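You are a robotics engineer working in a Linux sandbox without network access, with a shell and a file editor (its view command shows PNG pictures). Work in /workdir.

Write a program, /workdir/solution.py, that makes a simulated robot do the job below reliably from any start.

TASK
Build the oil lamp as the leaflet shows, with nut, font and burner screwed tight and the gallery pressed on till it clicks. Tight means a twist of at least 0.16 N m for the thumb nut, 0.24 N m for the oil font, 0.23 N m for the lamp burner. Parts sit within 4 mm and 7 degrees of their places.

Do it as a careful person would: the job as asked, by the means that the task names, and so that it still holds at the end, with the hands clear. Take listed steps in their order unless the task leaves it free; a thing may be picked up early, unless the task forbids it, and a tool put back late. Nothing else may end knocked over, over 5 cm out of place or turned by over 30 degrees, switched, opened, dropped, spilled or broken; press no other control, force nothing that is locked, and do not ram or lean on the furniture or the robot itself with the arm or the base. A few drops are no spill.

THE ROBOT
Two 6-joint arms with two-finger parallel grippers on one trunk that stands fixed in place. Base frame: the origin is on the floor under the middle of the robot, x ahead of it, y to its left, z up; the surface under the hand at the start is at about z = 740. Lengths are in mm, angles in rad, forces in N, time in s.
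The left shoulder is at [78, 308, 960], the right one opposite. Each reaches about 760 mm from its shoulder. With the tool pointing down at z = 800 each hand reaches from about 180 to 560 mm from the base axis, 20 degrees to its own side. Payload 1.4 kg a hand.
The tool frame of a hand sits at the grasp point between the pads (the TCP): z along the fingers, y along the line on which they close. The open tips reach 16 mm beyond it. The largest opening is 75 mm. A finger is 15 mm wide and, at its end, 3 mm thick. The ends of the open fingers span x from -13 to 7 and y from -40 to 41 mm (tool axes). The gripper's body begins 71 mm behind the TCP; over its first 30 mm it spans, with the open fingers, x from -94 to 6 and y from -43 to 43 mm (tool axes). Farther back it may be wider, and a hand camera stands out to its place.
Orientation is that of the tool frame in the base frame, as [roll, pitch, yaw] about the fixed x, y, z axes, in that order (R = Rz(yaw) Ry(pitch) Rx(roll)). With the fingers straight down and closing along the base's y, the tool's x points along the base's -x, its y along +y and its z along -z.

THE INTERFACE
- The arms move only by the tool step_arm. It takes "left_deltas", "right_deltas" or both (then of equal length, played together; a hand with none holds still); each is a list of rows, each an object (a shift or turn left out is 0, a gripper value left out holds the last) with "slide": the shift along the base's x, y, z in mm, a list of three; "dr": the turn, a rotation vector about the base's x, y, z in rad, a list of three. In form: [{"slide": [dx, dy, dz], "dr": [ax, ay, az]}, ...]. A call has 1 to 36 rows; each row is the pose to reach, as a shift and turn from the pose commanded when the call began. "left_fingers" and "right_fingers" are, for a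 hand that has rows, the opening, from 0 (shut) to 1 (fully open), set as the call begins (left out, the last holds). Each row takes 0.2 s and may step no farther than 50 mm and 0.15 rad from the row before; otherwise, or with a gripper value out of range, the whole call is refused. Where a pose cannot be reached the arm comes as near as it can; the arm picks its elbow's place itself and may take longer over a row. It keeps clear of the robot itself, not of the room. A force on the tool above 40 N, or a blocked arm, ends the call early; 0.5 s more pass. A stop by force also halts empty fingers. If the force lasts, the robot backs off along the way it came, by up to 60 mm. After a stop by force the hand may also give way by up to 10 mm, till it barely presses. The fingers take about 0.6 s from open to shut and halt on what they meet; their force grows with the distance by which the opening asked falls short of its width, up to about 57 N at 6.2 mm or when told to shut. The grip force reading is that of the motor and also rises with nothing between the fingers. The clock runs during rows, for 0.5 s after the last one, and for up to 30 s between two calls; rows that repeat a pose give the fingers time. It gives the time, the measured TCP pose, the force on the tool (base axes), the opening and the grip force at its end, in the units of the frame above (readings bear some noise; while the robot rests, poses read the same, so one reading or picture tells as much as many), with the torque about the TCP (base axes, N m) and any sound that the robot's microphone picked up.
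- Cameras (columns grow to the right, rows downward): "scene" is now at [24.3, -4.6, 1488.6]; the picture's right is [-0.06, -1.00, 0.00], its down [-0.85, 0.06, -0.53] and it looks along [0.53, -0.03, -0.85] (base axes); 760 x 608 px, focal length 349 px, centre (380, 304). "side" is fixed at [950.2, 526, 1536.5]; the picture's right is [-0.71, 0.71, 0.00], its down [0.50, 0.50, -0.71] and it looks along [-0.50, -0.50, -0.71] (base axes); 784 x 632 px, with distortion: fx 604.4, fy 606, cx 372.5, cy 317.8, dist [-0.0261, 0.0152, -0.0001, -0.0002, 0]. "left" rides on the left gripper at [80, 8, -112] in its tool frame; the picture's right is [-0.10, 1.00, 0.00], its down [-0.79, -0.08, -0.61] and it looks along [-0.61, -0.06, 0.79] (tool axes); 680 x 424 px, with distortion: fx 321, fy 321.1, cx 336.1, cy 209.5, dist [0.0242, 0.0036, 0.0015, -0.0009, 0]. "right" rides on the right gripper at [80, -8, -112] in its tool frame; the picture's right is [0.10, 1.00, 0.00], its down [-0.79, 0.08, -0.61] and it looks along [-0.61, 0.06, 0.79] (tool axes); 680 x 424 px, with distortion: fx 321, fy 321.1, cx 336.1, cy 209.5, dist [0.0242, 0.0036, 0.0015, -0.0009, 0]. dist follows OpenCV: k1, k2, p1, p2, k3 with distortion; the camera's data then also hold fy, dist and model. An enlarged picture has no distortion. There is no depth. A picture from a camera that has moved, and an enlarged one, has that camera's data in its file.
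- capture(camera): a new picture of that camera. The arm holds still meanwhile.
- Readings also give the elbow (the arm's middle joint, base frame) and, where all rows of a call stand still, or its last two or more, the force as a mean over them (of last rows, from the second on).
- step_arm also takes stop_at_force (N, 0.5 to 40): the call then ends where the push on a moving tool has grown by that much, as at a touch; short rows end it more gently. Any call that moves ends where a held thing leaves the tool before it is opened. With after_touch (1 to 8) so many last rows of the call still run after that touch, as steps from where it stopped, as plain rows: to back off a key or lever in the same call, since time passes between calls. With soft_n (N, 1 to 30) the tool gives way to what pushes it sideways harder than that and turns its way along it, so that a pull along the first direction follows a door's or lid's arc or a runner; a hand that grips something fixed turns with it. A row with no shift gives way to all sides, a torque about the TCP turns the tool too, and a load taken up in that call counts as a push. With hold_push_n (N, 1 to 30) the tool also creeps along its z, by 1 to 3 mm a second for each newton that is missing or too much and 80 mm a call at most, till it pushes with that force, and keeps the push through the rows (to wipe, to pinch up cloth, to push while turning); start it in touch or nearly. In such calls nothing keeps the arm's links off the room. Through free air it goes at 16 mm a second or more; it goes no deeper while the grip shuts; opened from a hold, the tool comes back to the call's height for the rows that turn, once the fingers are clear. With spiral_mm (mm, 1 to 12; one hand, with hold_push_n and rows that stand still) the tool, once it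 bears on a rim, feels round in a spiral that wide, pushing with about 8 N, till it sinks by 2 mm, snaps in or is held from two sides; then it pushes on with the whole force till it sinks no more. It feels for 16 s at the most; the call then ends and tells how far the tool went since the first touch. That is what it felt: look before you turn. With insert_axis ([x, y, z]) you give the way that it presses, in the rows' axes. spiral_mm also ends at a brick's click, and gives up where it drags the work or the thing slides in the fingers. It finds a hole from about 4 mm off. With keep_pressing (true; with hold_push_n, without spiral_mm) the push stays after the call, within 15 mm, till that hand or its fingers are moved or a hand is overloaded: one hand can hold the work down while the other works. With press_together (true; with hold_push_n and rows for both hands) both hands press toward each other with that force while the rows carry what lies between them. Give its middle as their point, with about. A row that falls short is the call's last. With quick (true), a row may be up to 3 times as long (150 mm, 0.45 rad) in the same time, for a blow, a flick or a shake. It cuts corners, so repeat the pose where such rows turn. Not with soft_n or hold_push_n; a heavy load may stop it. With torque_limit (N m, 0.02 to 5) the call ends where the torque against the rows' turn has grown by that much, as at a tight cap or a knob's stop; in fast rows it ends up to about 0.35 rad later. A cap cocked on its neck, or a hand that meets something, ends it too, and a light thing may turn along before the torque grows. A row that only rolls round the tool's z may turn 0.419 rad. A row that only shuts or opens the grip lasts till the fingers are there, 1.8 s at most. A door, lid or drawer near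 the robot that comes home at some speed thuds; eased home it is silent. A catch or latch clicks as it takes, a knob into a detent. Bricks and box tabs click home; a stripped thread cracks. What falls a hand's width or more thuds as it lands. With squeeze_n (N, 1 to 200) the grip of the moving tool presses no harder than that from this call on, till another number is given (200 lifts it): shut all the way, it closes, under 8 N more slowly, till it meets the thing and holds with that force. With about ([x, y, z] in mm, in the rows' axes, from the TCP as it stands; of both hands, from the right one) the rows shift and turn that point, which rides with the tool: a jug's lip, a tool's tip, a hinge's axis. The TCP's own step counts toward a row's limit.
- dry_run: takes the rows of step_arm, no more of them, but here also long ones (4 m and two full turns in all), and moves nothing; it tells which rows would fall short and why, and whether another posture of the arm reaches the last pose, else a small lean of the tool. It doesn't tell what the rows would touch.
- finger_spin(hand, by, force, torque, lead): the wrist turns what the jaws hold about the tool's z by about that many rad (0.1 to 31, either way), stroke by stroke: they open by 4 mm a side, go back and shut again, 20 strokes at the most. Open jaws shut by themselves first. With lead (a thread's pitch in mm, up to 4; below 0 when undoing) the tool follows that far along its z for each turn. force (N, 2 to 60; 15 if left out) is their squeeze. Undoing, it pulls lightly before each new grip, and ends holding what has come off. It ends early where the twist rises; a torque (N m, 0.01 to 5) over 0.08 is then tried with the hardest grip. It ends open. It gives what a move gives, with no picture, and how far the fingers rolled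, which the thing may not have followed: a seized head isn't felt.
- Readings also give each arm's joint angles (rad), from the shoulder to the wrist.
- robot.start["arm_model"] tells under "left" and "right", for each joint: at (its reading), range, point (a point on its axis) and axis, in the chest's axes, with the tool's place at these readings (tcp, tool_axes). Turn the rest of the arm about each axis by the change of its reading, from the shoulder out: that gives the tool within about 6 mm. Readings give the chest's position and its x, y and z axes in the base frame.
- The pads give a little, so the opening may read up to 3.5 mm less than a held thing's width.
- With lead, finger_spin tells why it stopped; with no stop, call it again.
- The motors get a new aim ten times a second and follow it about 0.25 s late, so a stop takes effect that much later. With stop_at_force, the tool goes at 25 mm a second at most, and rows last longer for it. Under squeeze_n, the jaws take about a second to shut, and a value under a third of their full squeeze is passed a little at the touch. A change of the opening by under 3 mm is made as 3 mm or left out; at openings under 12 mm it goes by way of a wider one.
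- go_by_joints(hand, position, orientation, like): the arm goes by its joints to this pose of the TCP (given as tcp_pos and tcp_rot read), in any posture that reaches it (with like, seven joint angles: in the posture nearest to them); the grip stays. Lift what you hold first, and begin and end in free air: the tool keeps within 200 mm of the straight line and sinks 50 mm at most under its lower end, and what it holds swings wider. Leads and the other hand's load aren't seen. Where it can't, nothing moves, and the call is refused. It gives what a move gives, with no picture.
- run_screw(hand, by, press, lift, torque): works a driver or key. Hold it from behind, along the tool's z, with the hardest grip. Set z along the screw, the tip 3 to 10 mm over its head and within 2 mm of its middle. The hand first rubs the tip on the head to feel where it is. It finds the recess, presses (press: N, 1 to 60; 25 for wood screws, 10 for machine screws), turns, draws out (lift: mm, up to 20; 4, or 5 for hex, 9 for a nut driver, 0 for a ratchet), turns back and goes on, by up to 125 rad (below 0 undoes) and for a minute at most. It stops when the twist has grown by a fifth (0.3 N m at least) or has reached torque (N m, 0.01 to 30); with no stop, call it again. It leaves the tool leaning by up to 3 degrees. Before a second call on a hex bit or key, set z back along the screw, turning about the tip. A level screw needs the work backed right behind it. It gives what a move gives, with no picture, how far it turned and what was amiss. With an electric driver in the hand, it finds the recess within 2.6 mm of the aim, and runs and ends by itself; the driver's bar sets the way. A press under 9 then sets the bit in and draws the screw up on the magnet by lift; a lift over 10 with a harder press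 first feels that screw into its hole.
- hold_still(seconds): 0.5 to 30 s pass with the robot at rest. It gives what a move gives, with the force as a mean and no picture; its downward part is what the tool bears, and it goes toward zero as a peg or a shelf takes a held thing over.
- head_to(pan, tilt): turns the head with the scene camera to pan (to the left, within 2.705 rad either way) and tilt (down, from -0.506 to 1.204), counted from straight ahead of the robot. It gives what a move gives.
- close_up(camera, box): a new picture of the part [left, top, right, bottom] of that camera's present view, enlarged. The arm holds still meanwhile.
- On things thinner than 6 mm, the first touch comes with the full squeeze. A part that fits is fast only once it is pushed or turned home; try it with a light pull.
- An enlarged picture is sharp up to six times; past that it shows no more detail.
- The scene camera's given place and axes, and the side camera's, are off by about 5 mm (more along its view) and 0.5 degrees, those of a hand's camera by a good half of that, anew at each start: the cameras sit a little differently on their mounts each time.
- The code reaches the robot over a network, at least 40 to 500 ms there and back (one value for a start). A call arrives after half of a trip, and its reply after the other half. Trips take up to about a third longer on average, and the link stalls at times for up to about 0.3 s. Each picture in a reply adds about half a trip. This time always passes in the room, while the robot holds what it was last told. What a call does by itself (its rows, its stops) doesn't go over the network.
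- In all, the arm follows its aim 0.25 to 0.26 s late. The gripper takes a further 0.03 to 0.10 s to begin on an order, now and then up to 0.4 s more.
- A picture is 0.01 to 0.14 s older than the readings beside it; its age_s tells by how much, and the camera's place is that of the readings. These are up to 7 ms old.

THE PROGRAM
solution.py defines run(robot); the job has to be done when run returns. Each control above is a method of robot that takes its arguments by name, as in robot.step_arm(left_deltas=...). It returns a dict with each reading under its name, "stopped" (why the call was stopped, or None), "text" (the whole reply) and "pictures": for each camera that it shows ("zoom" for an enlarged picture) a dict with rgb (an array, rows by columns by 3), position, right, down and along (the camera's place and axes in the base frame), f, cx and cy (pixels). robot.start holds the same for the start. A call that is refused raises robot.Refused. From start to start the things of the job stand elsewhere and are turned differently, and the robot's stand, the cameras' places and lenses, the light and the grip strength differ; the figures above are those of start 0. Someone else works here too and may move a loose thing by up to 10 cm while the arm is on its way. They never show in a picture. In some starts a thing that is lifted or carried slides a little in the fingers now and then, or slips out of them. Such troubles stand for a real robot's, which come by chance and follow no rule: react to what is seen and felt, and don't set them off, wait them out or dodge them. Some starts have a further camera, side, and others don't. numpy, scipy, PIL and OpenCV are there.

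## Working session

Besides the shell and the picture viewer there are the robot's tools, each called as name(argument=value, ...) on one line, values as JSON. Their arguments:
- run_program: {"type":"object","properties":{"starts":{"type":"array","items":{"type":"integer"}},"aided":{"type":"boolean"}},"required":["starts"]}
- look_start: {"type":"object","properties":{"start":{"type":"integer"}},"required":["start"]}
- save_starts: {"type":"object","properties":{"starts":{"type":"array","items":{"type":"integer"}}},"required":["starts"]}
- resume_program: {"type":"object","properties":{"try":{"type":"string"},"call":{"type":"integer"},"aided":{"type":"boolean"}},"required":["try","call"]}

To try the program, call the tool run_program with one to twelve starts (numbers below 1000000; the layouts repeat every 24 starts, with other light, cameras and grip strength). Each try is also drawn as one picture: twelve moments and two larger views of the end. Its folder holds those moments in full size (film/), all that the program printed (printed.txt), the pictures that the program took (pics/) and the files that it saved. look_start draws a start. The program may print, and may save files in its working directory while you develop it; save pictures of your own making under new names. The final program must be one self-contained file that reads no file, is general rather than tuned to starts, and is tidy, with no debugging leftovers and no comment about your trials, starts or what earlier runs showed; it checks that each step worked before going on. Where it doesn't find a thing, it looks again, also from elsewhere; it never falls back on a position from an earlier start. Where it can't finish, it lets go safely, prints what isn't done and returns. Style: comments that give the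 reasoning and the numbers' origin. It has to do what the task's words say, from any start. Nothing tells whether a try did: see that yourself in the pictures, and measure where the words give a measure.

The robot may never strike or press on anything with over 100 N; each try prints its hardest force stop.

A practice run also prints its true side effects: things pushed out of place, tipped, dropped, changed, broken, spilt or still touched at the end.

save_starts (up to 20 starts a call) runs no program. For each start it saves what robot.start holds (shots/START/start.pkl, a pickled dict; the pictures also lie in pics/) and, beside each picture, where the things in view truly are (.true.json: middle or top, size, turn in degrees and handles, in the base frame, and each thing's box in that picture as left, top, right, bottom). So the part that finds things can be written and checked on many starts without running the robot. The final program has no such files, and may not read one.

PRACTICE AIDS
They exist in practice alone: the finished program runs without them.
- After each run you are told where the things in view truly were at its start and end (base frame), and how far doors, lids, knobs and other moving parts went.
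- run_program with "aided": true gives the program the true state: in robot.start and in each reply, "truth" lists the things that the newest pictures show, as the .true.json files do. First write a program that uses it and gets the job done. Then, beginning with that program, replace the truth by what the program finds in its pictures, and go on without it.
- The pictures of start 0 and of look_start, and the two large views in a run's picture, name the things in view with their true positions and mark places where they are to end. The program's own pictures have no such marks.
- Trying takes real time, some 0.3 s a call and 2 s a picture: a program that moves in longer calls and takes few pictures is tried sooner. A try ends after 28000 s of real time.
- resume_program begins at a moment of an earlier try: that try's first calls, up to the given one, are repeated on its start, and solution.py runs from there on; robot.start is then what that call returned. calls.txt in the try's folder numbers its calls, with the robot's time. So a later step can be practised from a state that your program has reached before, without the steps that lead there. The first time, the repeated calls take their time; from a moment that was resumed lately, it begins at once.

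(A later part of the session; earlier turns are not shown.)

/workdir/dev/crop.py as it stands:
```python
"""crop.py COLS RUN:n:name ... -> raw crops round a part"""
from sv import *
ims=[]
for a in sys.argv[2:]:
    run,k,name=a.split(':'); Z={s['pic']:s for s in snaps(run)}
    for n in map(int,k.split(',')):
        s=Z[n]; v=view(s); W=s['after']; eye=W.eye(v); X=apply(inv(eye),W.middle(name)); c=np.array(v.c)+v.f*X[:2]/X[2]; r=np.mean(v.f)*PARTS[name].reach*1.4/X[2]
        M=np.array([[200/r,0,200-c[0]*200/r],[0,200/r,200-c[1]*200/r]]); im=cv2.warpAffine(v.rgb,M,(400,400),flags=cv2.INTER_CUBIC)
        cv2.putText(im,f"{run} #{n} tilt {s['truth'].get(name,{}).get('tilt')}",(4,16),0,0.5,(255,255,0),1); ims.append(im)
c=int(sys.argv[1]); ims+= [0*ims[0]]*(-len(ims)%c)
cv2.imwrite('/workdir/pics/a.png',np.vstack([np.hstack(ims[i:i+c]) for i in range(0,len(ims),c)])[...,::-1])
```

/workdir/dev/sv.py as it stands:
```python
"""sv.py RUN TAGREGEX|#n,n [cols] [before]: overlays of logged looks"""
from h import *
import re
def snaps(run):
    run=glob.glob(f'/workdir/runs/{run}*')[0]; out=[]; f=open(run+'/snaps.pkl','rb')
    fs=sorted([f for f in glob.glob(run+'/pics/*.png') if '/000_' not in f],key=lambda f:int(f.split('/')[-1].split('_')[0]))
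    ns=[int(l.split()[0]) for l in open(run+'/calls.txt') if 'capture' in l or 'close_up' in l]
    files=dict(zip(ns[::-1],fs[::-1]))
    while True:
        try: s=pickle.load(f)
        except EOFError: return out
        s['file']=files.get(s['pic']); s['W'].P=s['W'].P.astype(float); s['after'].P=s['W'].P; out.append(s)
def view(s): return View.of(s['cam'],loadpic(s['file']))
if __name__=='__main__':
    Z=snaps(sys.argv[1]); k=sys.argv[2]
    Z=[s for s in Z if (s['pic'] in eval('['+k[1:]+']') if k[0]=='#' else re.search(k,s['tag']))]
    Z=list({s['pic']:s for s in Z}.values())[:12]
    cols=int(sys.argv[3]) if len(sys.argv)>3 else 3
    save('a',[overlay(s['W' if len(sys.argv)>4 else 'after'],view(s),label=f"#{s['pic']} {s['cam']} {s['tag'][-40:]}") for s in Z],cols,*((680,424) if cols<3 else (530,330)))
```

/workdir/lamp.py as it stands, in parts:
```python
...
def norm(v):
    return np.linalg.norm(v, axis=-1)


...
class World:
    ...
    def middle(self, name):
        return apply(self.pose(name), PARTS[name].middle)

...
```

View /workdir/pics/a.png

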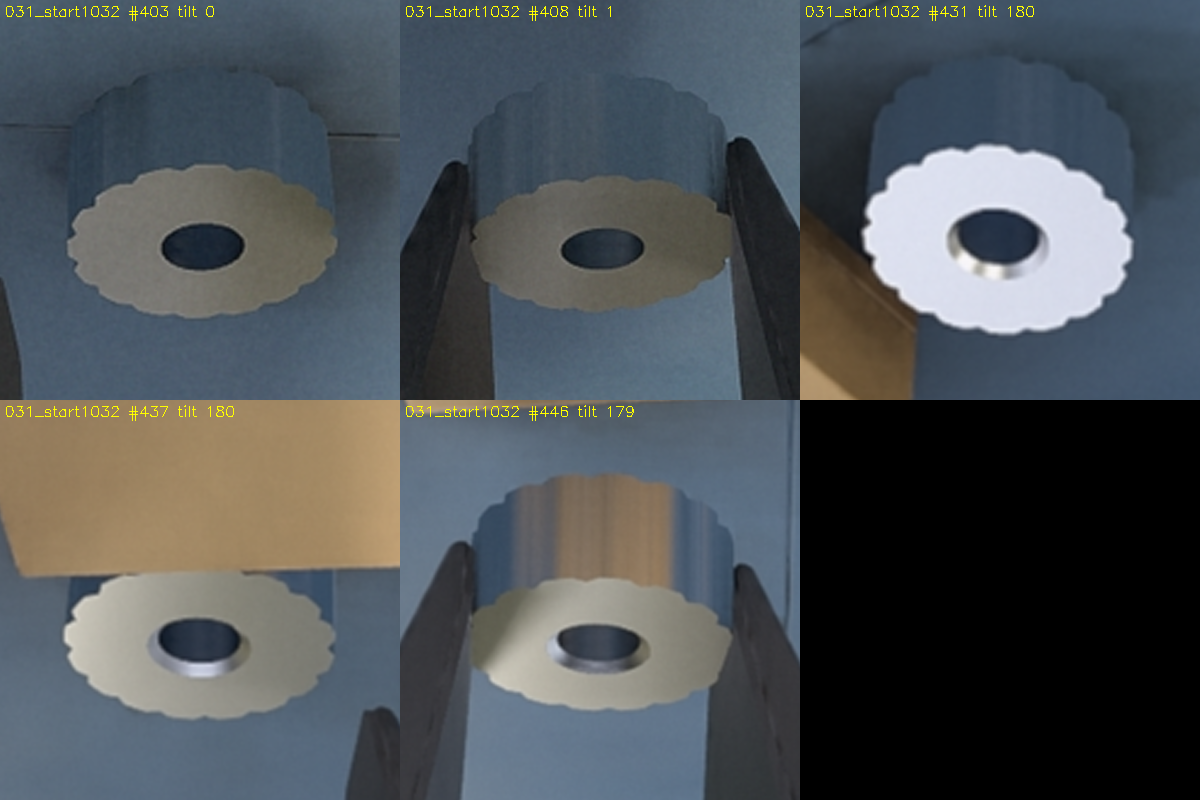

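```bash
cd /workdir/dev; python - <<'E'
from sv import *
import glob
for d in sorted(glob.glob('/workdir/runs/03[01]_*')):
    run=d.split('/')[-1]
    for s in snaps(run):
        for n in ('black ring','brass ring','bead','wick','nut'):
            t=s['truth'].get(n)
            if t and t['tilt']>140 and s['cam']!='scene' and s['shares'].get(n,0)>0.5 and ('examine' in s['tag'] or 'close_look' in s['tag'] or 'check_hold' in s['tag']) and n in s['after'].local and norm(s['after'].middle(n)-s['after'].eye(view(s))[:3,3])<330 and s['after'].parent[n]!='base':
                print(run,s['pic'],n,t['tilt'],s['tag'][-30:])
E
```

```text
030_start1013 216 black ring 180 survey/examine
030_start1013 221 black ring 180 ake/pick/check/close_look/look
030_start1013 226 black ring 180 add/fetch/check_hold
030_start1013 232 black ring 179 add/put_on/check_hold
030_start1013 328 black ring 180 _hands/set_down/survey/examine
030_start1013 344 black ring 180 ake/pick/check/close_look/look
030_start1013 353 black ring 180 add/fetch/check_hold
030_start1013 359 black ring 180 add/put_on/check_hold
030_start1013 1449 wick 180 add/put_on/check_hold
030_start1015 375 brass ring 180 add/fetch/check_hold/try_out
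030_start1015 375 brass ring 180 add/fetch/check_hold/try_out
030_start1015 375 brass ring 180 add/fetch/check_hold/try_out
030_start1015 375 brass ring 180 add/fetch/check_hold
030_start1015 380 brass ring 180 add/put_on/check_hold/try_out
030_start1015 380 brass ring 180 add/put_on/check_hold/try_out
030_start1018 556 nut 180 e/set_down/survey/hunt/examine
030_start1018 610 nut 180 survey/hunt/examine
030_start1018 617 nut 180 ake/pick/check/close_look/look
031_start1032 431 nut 180 survey/seek/examine
031_start1032 437 nut 180 ake/pick/check/close_look/look
031_start1032 446 nut 179 add/fetch/check_hold
031_start1032 451 nut 179 add/put_on/check_hold
031_start1034 544 bead 146 survey/hunt/seek/examine
031_start1034 551 bead 146 ake/pick/check/close_look/look
031_start1034 556 bead 147 add/fetch/check_hold
031_start1034 562 bead 179 add/put_on/check_hold
031_start1039 1248 wick 179 add/put_on/check_hold
031_start1039 1331 wick 161 s/set_down/survey/seek/examine
031_start1039 1346 wick 161 ake/pick/check/close_look/look
031_start1039 1351 wick 180 add/fetch/check_hold
031_start1039 1358 wick 179 add/put_on/check_hold
031_start1040 288 bead 180 survey/seek/examine
031_start1040 293 bead 180 ake/pick/check/close_look/look
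031_start1040 300 bead 180 add/fetch/check_hold
031_start1040 305 bead 179 add/put_on/check_hold
```

```bash
cd /workdir/dev; grep -E 'check_hold' ../runs/031_start1033/log.txt | grep -E 'black|brass|bead' | cut -c1-60 | head -20;  grep -E 'PICK|check_hold' ../runs/031_start1036/log.txt | cut -c1-70 | head -60
```

```text
  97   159 LOOK#97 left add/put_on/check_hold leafl:0.89 blo
 140   202 LOOK#140 left add/fetch/check_hold burne:0.72 cup
 146   212 LOOK#146 left add/put_on/check_hold leafl:0.89 ho
 199   264 LOOK#199 left add/put_on/check_hold leafl:0.93 bl
 241   307 LOOK#241 right add/fetch/check_hold brass:0.84 | 
 277   357 LOOK#277 right add/fetch/check_hold brass:0.83 | 
 283   368 LOOK#283 right add/put_on/check_hold shade:0.89 f
 319   404 LOOK#319 right add/fetch/check_hold leafl:0.98 ho
 350   444 LOOK#350 right add/fetch/check_hold leafl:1.00 ho
 356   454 LOOK#356 right add/put_on/check_hold shade:0.81 f
 404   511 LOOK#404 left add/put_on/check_hold leafl:0.90 ho
 735   919 LOOK#735 left add/fetch/check_hold leafl:0.99 sha
  44    89 PICK burner left tilt 26 merit 11.8 rise 66 [363.7  66.4 73
  54   101 LOOK#54 left site_base/move_aside/fetch/check_hold leafl:1.
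  57   108 LOOK#57 left site_base/move_aside/set_down/check_hold shade
  65   118 PICK base left tilt 26 merit 11.6 rise 70 [539.5 108.8 739.
  80   140 PICK dome left tilt 26 merit 8.5 rise 47 [379.5 343.  739.9
  94   156 LOOK#94 left add/fetch/check_hold shade:0.60 font:0.47 chim
 100   167 LOOK#100 left add/put_on/check_hold leafl:0.96 block:0.94 c
 125   190 PICK black ring right tilt 32 merit 9.1 rise 45 [615.1 -63.
 136   207 LOOK#136 right add/fetch/check_hold leafl:0.91 holde:0.93 b
 142   216 LOOK#142 right add/put_on/check_hold shade:0.85 font:0.74 s
 168   240 PICK stem left tilt 26 merit 10.5 rise 60 [359.  511.2 740.
 181   258 LOOK#181 left add/fetch/check_hold shade:0.75 burne:0.78 st
 188   271 LOOK#188 left add/put_on/check_hold leafl:0.94 holde:0.72 b
 214   296 PICK brass ring right tilt 26 merit 11.8 rise 45 [277.7  75
 237   330 PICK brass ring right tilt 20 merit 13.8 rise 45 [303.7 133
 249   348 LOOK#249 right add/fetch/check_hold cup:0.91 nut:0.84 brass
 272   378 PICK brass ring right tilt 14 merit 11.0 rise 45 [366.   46
 281   394 LOOK#281 right add/fetch/check_hold cup:0.84 nut:0.86 base:
 286   402 LOOK#286 right add/put_on/check_hold font:1.00 block:0.95 c
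 314   435 PICK bead left tilt 26 merit 11.6 rise 47 [478.1 252.8 740.
 326   451 LOOK#326 left add/fetch/check_hold leafl:0.79 font:0.86 bea
 332   462 LOOK#332 left add/put_on/check_hold leafl:0.97 block:0.98 g
 356   483 PICK cup right tilt 26 merit 11.7 rise 45 [287.6 203.4 741.
 367   500 LOOK#367 right add/fetch/check_hold shade:0.76 chimn:0.67 n
 389   530 PICK cup left tilt 26 merit 14.4 rise 45 [297.  165.8 740.4
 401   545 LOOK#401 left add/fetch/check_hold leafl:1.00 holde:0.51 bl
 406   554 LOOK#406 left add/put_on/check_hold leafl:0.97 holde:0.79 b
 433   585 PICK nut left tilt 26 merit 11.7 rise 45 [365.6 169.  740.6
 447   603 LOOK#447 left add/fetch/check_hold font:0.72 base:0.51 dome
 453   612 LOOK#453 left add/put_on/check_hold leafl:0.98 holde:0.79 b
 715   963 PICK font left tilt 26 merit 8.6 rise 45 [566.9 255.5 740.4
 726   978 LOOK#726 left add/fetch/check_hold shade:0.97 sprea:0.71 fo
 732   989 LOOK#732 left add/put_on/check_hold leafl:0.96 block:0.99 c
 893  1194 PICK holder right tilt 26 merit 11.8 rise 53 [ 593.4 -194.2
 902  1211 LOOK#902 right add/fetch/check_hold leafl:0.94 block:0.95 s
 908  1221 LOOK#908 right add/put_on/check_hold leafl:1.00 shade:0.71 
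 930  1239 PICK burner left tilt 26 merit 11.8 rise 66 [472.8 480.5 74
 944  1258 LOOK#944 left add/fetch/check_hold shade:0.87 chimn:0.78 wi
 950  1273 LOOK#950 left add/put_on/check_hold leafl:0.93 crown:0.91 g
1138  1518 PICK wick left tilt 26 merit 11.7 rise 45 [436.  395.5 740.
1154  1542 LOOK#1154 left add/fetch/check_hold shade:0.88 chimn:0.84 w
1160  1556 LOOK#1160 left add/put_on/check_hold leafl:0.88 holde:0.86 
1181  1574 PICK gallery left tilt 26 merit 11.8 rise 45 [ 380.2 -172. 
1191  1589 LOOK#1191 left add/fetch/check_hold leafl:0.91 crown:0.94 g
1196  1601 LOOK#1196 left add/put_on/check_hold leafl:0.94 crown:0.94 
1239  1648 PICK spreader left tilt 44 merit 8.9 rise 45 [694.8 116.6 7
1251  1666 LOOK#1251 left add/fetch/check_hold leafl:0.42 sprea:0.83 |
1258  1679 LOOK#1258 left add/put_on/check_hold leafl:0.96 holde:0.85 
1276  1694 PICK chimney left tilt 38 merit 10.5 rise 57 [521.3 379.6 7
1291  1713 LOOK#1291 left add/fetch/check_hold shade:0.93 chimn:0.67 |
1313  1773 PICK chimney left tilt 38 merit 12.3 rise 57 [504.5 309.6 7
1323  1787 LOOK#1323 left add/fetch/check_hold leafl:0.67 shade:0.89 c
1329  1800 LOOK#1329 left add/put_on/check_hold leafl:0.75 holde:0.88 
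1353  1824 PICK shade left tilt 50 merit 8.5 rise 45 [669.7 494.9 740.
1365  1842 LOOK#1365 left add/fetch/check_hold shade:0.77 | max move (
1371  1858 LOOK#1371 left add/put_on/check_hold leafl:0.85 shade:0.78 
1398  1884 PICK crown left tilt 44 merit 9.9 rise 45 [ 318.6 -284.1  7
1414  1908 LOOK#1414 left add/fetch/check_hold crown:0.92 | max move (
1436  1940 PICK crown left tilt 38 merit 12.9 rise 45 [ 323.4 -231.   
1448  1960 LOOK#1448 left add/fetch/check_hold crown:0.93 | max move (
```

```bash
cd /workdir/dev; python crop.py 4 "031_start1036:136:black ring" "030_start1013:226,353:black ring" "031_start1036:1154:wick" "031_start1039:1351:wick" "031_start1036:326:bead" "031_start1040:300:bead" "031_start1034:562:bead" "031_start1036:249,281:brass ring" "030_start1015:375,380:brass ring"
```

```text
(no output)
```

View /workdir/pics/a.png

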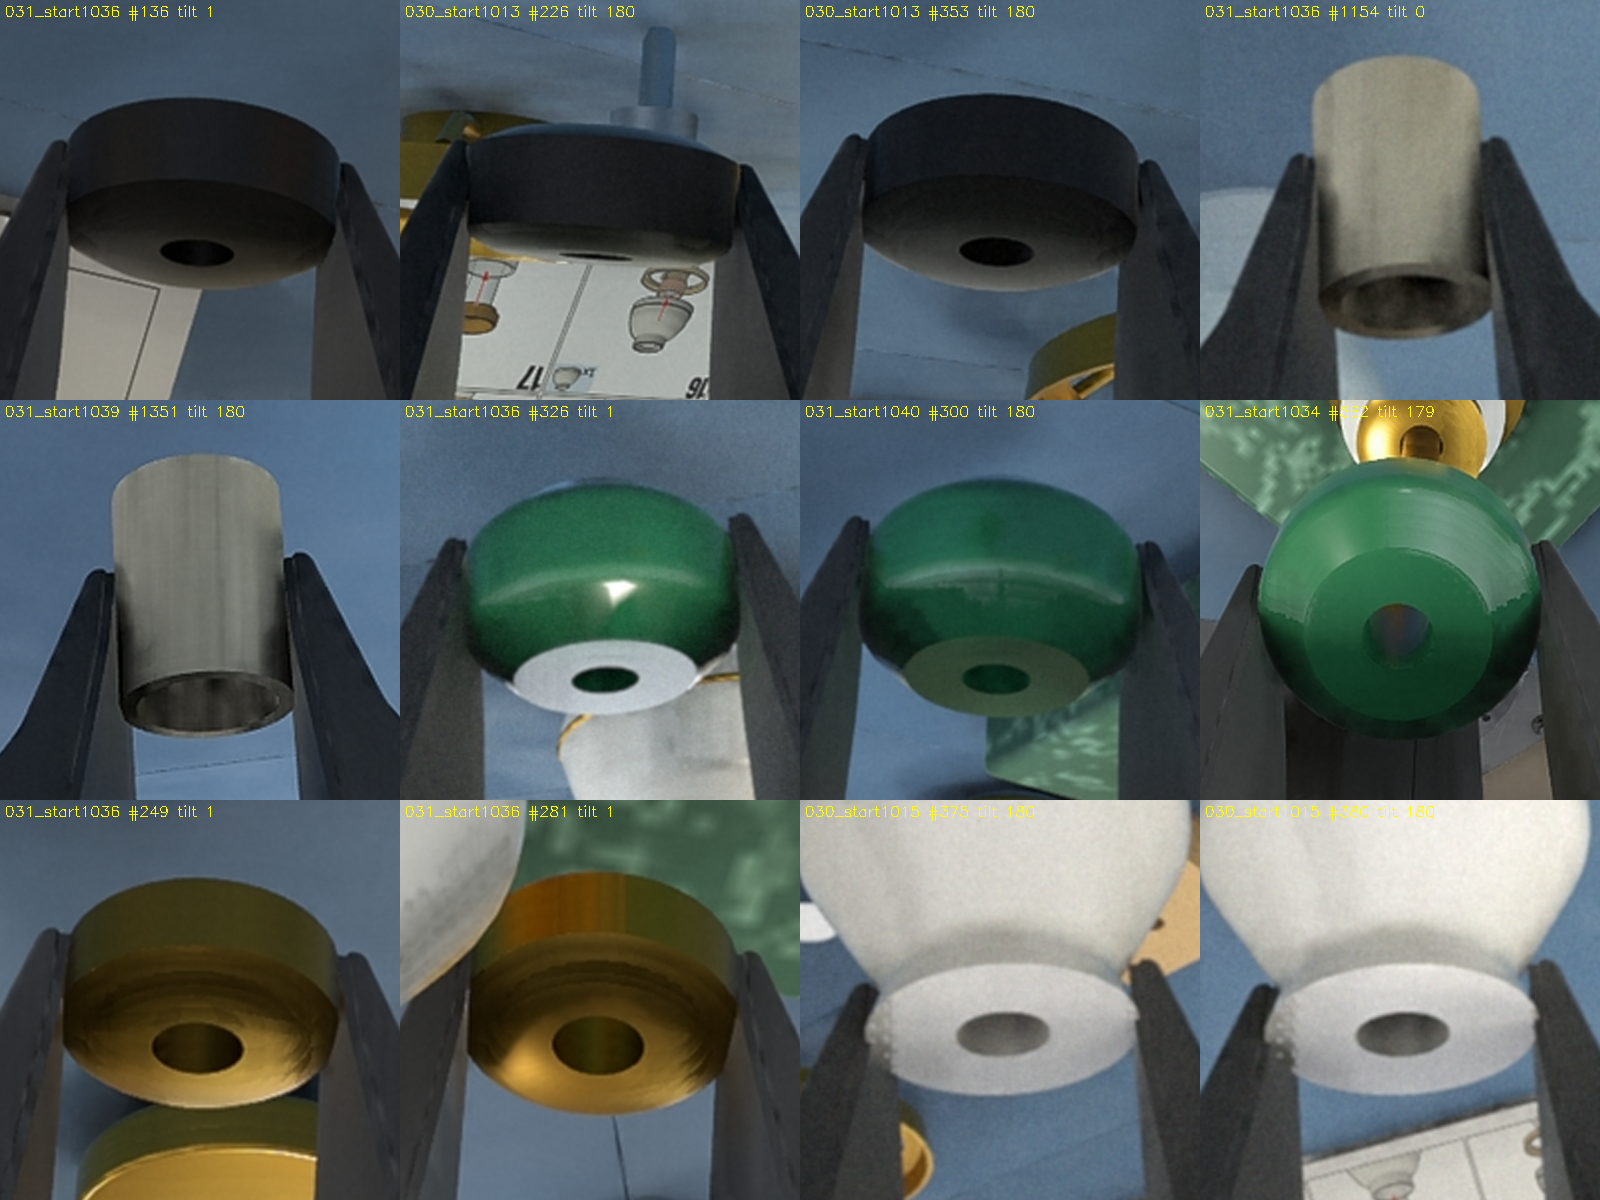

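```bash
cd /workdir; awk '$1>=1050 && $1<=1130' runs/031_start1039/log.txt | grep -v '  mv' | cut -c1-330
```

```text
1050  1304 TURN burner True [54 59] med 0.11 0.33 z 219.4 yaw 87 true [958.0, 999.0] 95.0 base [384.0, 16.0, 824.0] -117.0 0
1055  1310 LOOK#1055 right add/screw/watch/check/look shade:0.80 cup:0.93 font:0.87 holde:0.82 burne:0.68 | max move (1.0, 'holder')
1056  1310 LOOK#1056 right add/screw/inspect shade:0.83 font:0.89 holde:0.85 burne:0.75 | max move (1.1, 'holder')
1057  1310 LOOK#1057 left add/screw/inspect/close_look/look leafl:0.99 block:0.76 crown:0.94 galle:0.90 font:0.91 holde:0.86 burne:0.77 | max move (0.2, 'holder')
1057  1310 SITS burner [-0.3  0.5 -0.5] [0.2 0.2] err [  1.3 -11.8   1.2] tilt 0.2/0 base err [ 1.2 -7.5  0.9] tilt 0.0/0
1057  1310 ==== DONE burner cpu 71
1058  1310 LOOK#1058 scene add/check/look leafl:0.90 block:0.87 crown:0.92 galle:0.94 base:0.80 dome:0.80 font:0.71 holde:0.87 burne:0.41 | max move (0.1, 'holder')
1058  1310 PICK wick left tilt 20 merit 11.0 rise 45 [502.7 142.3 740.2] err [ 1.7 -6.7  0.2] tilt 0.0/0
1061  1318 LOOK#1061 left add/fetch/take/pick/check/look leafl:0.96 shade:0.86 block:0.90 chimn:0.78 wick:1.00 sprea:0.97 base:0.44 | max move (0.1, 'wick')
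1062  1319   settled 1 [ 0.1 -0.3 -2.1] bias [ 0.8 -2.5 -0.7 -1.4  0.1  0.6]
1064  1320 LOOK#1064 left add/fetch/take/pick/check/close_look/look chimn:0.72 wick:0.99 sprea:0.78 | max move (1.1, 'wick')
1069  1325   settled 5 [0.1 0.5 0.9] bias [ 2.1  2.5 -3.8  4.3  1.5  0.9]
1071  1328 HELD wick [-1.  -0.  -1.3] [-0.1  0.1 -0.1] err [ 2.5 -7.6  0.1] tilt 0.0/0
1073  1329 LOOK#1073 left add/fetch/check_hold chimn:0.75 sprea:0.39 wick:0.90 | max move (0.4, 'wick')
1074  1329 LOOK#1074 scene add/put_on/check/look leafl:0.92 block:0.90 crown:0.94 galle:0.92 chimn:1.00 sprea:0.15 base:0.81 dome:0.77 font:0.71 holde:0.88 burne:0.52 wick:0.50 | max move (0.7, 'wick')
1075  1329 LOOK#1075 scene add/put_on/check/close_look/look chimn:0.97 sprea:0.39 base:0.97 dome:0.88 black:0.94 stem:0.92 brass:1.00 bead:0.73 cup:0.91 font:0.84 holde:0.80 burne:0.67 wick:0.88 | max move (1.9, 'spreader')
1075  1329 !!!! Trouble: the spreader is no longer where it was. @ add/put_on/check
1078  1336   settled 1 [-0.3  0.5 -0.7] bias [ 2.3  3.1 -4.1  4.8  1.   0.7]
1091  1344 LOOK#1084 scene free_hands/set_down/survey crown:0.93 galle:0.82 | max move (0.5, 'crown')
1091  1344 LOOK#1085 scene free_hands/set_down/survey block:0.94 crown:0.96 galle:0.77 sprea:0.00 base:0.85 dome:0.87 black:0.97 stem:0.93 brass:1.00 bead:0.87 cup:0.91 font:0.89 holde:0.76 burne:0.70 | max move (0.6, 'block')
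1091  1344 LOOK#1086 scene free_hands/set_down/survey shade:0.99 chimn:0.84 sprea:0.04 base:0.88 dome:0.90 black:0.97 stem:0.90 brass:1.00 bead:0.77 cup:0.91 font:0.92 holde:0.78 burne:0.69 | max move (1.0, 'shade')
1091  1344 LOOK#1087 scene free_hands/set_down/survey shade:0.97 | max move (0.0, 'shade')
1091  1344 LOOK#1088 scene free_hands/set_down/survey leafl:1.00 | max move (0.1, 'leaflet')
1091  1344 LOOK#1089 scene free_hands/set_down/survey leafl:0.98 block:1.00 holde:0.72 | max move (0.1, 'block')
1091  1344 LOOK#1090 scene free_hands/set_down/survey shade:0.94 holde:0.70 | max move (0.1, 'shade')
1091  1344 LOOK#1091 scene free_hands/set_down/survey shade:0.95 | max move (0.1, 'shade')
1091  1344 LOOK#1084 scene free_hands/set_down/survey/seek/find  | max move 
1091  1344 LOOK#1085 scene free_hands/set_down/survey/seek/find  | max move 
1091  1344 LOOK#1086 scene free_hands/set_down/survey/seek/find wick:0.96 sprea:0.93 | max move (0.0, 'wick')
1091  1344 LOOK#1087 scene free_hands/set_down/survey/seek/find  | max move 
1091  1344 LOOK#1088 scene free_hands/set_down/survey/seek/find  | max move 
1091  1344 LOOK#1089 scene free_hands/set_down/survey/seek/find  | max move 
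1091  1344 LOOK#1090 scene free_hands/set_down/survey/seek/find  | max move 
1091  1344 LOOK#1091 scene free_hands/set_down/survey/seek/find  | max move 
1091  1344 FIND free_hands/set_down/survey/seek ['wick', 'spreader'] {'wick': (0.98, 'err [ 2.8 -5.3 -0. ] tilt 0.0/0'), 'spreader': (0.67, 'err [-36.3 311.5  -0.3] tilt 0.0/0')}
1093  1366 LOOK#1093 left free_hands/set_down/survey/seek/examine/peer/look leafl:0.98 shade:0.96 block:0.76 chimn:0.89 base:0.84 dome:0.58 black:0.81 stem:0.76 brass:0.67 bead:0.61 cup:0.84 font:0.62 holde:0.76 sprea:0.61 | max move (0.3, 'spreader')
1094  1366 GUESS#1094 wick free_hands/set_down/survey/seek/examine [513.8 264.7 752. ] cpu 4 [(1.04, 0, 740.0), (0.99, 0, None), (0.99, 0, None), (0.99, 0, None), (0.99, 0, None), (0.81, 7, None)] true [511.0, 270.0, 752.0] 0
1096  1374 LOOK#1096 left free_hands/set_down/survey/seek/examine/peer/look leafl:0.78 block:0.67 chimn:0.83 base:0.70 dome:0.50 black:0.54 stem:0.79 sprea:0.47 | max move (0.2, 'chimney')
1097  1374   confirm#1097 0.98 tilt 0>0 740.0 [512.8 264.6 752. ]
1097  1374   confirm#1097 0.99 tilt 0>0 None [512.7 263.9 750.9]
1097  1374   confirm#1097 0.99 tilt 0>0 None [512.7 263.9 750.9]
1097  1374   confirm#1097 0.99 tilt 0>0 None [512.7 263.9 750.9]
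1097  1374   confirm#1097 0.99 tilt 0>0 None [512.7 263.9 750.9]
1097  1374   confirm#1097 0.87 tilt 7>0 None [512.7 263.9 750.9]
1097  1374   confirm#1097 0.39 tilt 90>84 None [512.3 259.8 745. ]
1097  1374   confirm#1097 0.45 tilt 18>16 None [509.6 266.3 756. ]
1097  1374   confirm#1097 0.29 tilt 23>25 None [516.  259.7 745. ]
1097  1374   confirm#1097 0.45 tilt 83>90 740.0 [509.8 265.5 749.2]
1097  1374   confirm#1097 0.01 tilt 90>85 None [530.6 260.2 733.5]
1097  1374   confirm#1097 0.38 tilt 73>87 None [509.4 266.6 754.6]
1097  1374 LOOK#1097 left free_hands/set_down/survey/seek/examine wick:0.99 | max move (0.0, 'wick')
1097  1374 EXAMINED wick True err [ 1.8 -5.4 -0. ] tilt 0.0/0 [511.0, 270.0, 752.0]
1099  1376 LOOK#1099 left free_hands/set_down/survey/seek/examine/peer/look leafl:0.37 shade:0.83 block:0.69 crown:0.50 galle:0.41 chimn:0.76 base:0.45 dome:0.23 cup:0.75 wick:0.98 | max move (0.1, 'shade')
1100  1376 GUESS#1100 spreader free_hands/set_down/survey/seek/examine [511.9 263.7 753.6] cpu 5 [(0.8, 47, None), (0.72, 0, 740.0), (0.7, 42, None), (0.69, 53, None), (0.68, 46, None), (0.67, 60, None)] true [548.0, -48.0, 754.0] 0
1102  1385 LOOK#1102 left free_hands/set_down/survey/seek/examine/peer/look leafl:0.58 shade:0.97 chimn:0.93 wick:0.96 | max move (0.3, 'wick')
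1103  1385   confirm#1103 0.40 tilt 48>45 None [523.  255.9 737.8]
1103  1385   confirm#1103 0.88 tilt 0>0 740.0 [511.3 264.2 753.8]
1103  1385   confirm#1103 0.25 tilt 42>35 None [521.7 257.3 727.7]
1103  1385   confirm#1103 0.38 tilt 53>48 None [519.3 255.5 747.9]
1103  1385   confirm#1103 0.11 tilt 46>55 None [524.4 260.5 722.5]
1103  1385   confirm#1103 0.35 tilt 60>58 None [512.8 251.4 748.4]
1103  1385   confirm#1103 0.09 tilt 143>139 None [524.9 272.  726.9]
1103  1385   confirm#1103 0.32 tilt 84>90 None [510.7 269.4 764.7]
1103  1385   confirm#1103 0.16 tilt 53>54 None [516.6 262.2 749.5]
1103  1385   confirm#1103 0.31 tilt 58>49 None [517.1 254.2 747.9]
1103  1385   confirm#1103 0.13 tilt 25>24 None [513.6 260.5 734.9]
1103  1385   confirm#1103 0.17 tilt 83>89 740.0 [519.7 261.2 748.8]
1103  1385 LOOK#1103 left free_hands/set_down/survey/seek/examine sprea:0.86 | max move (0.1, 'spreader')
1103  1385 EXAMINED spreader True err [-36.8 312.2  -0.3] tilt 0.0/0 [548.0, -48.0, 754.0]
1112  1389 LOOK#1105 scene survey crown:0.94 galle:0.83 | max move (0.1, 'gallery')
1112  1389 LOOK#1106 scene survey block:0.95 crown:0.95 galle:0.79 base:0.86 dome:0.89 black:0.94 stem:0.95 brass:1.00 bead:0.81 cup:0.89 font:0.93 holde:0.76 burne:0.68 | max move (0.2, 'block')
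1112  1389 LOOK#1107 scene survey shade:0.99 chimn:0.84 base:0.90 dome:0.88 black:0.97 stem:0.93 brass:1.00 bead:0.81 cup:0.91 font:0.92 holde:0.78 burne:0.69 wick:0.96 sprea:0.97 | max move (0.9, 'spreader')
1112  1389 LOOK#1108 scene survey shade:0.97 | max move (0.0, 'shade')
1112  1389 LOOK#1109 scene survey leafl:1.00 | max move (0.0, 'leaflet')
1112  1389 LOOK#1110 scene survey leafl:0.98 block:1.00 holde:0.71 | max move (0.2, 'block')
1112  1389 LOOK#1111 scene survey shade:0.95 holde:0.71 | max move (0.2, 'shade')
1112  1389 LOOK#1112 scene survey shade:0.95 | max move (0.1, 'shade')
1112  1389 LOOK#1105 scene survey/seek/find  | max move 
1112  1389 LOOK#1106 scene survey/seek/find  | max move 
1112  1389 LOOK#1107 scene survey/seek/find  | max move 
1112  1389 LOOK#1108 scene survey/seek/find  | max move 
1112  1389 LOOK#1109 scene survey/seek/find  | max move 
1112  1389 LOOK#1110 scene survey/seek/find  | max move 
1112  1389 LOOK#1111 scene survey/seek/find  | max move 
1112  1389 LOOK#1112 scene survey/seek/find  | max move 
1113  1389 LOOK#1113 scene add/check/look leafl:0.92 shade:0.94 block:0.90 crown:0.94 galle:0.92 chimn:0.89 base:0.83 dome:0.83 font:0.79 holde:0.86 burne:0.58 sprea:0.86 | max move (0.3, 'chimney')
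1113  1389 PICK wick left tilt 26 merit 12.6 rise 45 [513.7 264.6 740.1] err [ 2.7 -5.4  0.1] tilt 0.0/0
1115  1395 LOOK#1115 left add/fetch/take/pick/check/look leafl:0.82 shade:0.97 chimn:0.84 wick:1.00 sprea:0.67 | max move (0.6, 'spreader')
1116  1396   settled 1 [ 0.3 -0.4  0.2] bias [ 2.2  3.2 -4.6  5.3  2.   1.3]
1118  1397 LOOK#1118 left add/fetch/take/pick/check/close_look/look shade:1.00 chimn:0.70 wick:0.97 sprea:0.25 | max move (1.1, 'wick')
1119  1397 LOOK#1119 scene add/fetch/take/pick/check/close_look/look shade:0.80 chimn:0.93 base:1.00 holde:0.87 wick:0.44 sprea:0.77 | max move (0.4, 'spreader')
1121  1400   settled 2 [-0.   0.4 -1.3] bias [ 2.3  3.9 -0.9 -1.1  2.4  1.3]
1123  1403 HELD wick [-0.2 -0.   0.4] [-0.  -0.  -0.1] err [ 3.3 -5.8  0.1] tilt 0.0/0
1125  1404 LOOK#1125 left add/fetch/check_hold shade:1.00 chimn:0.76 sprea:0.45 wick:0.90 | max move (0.4, 'wick')
1128  1413 !!!! Trouble: FORCED drop of wick at [ 87.1 140.2 145.6]. @ add/put_on/bring_near/travel/sweep
```

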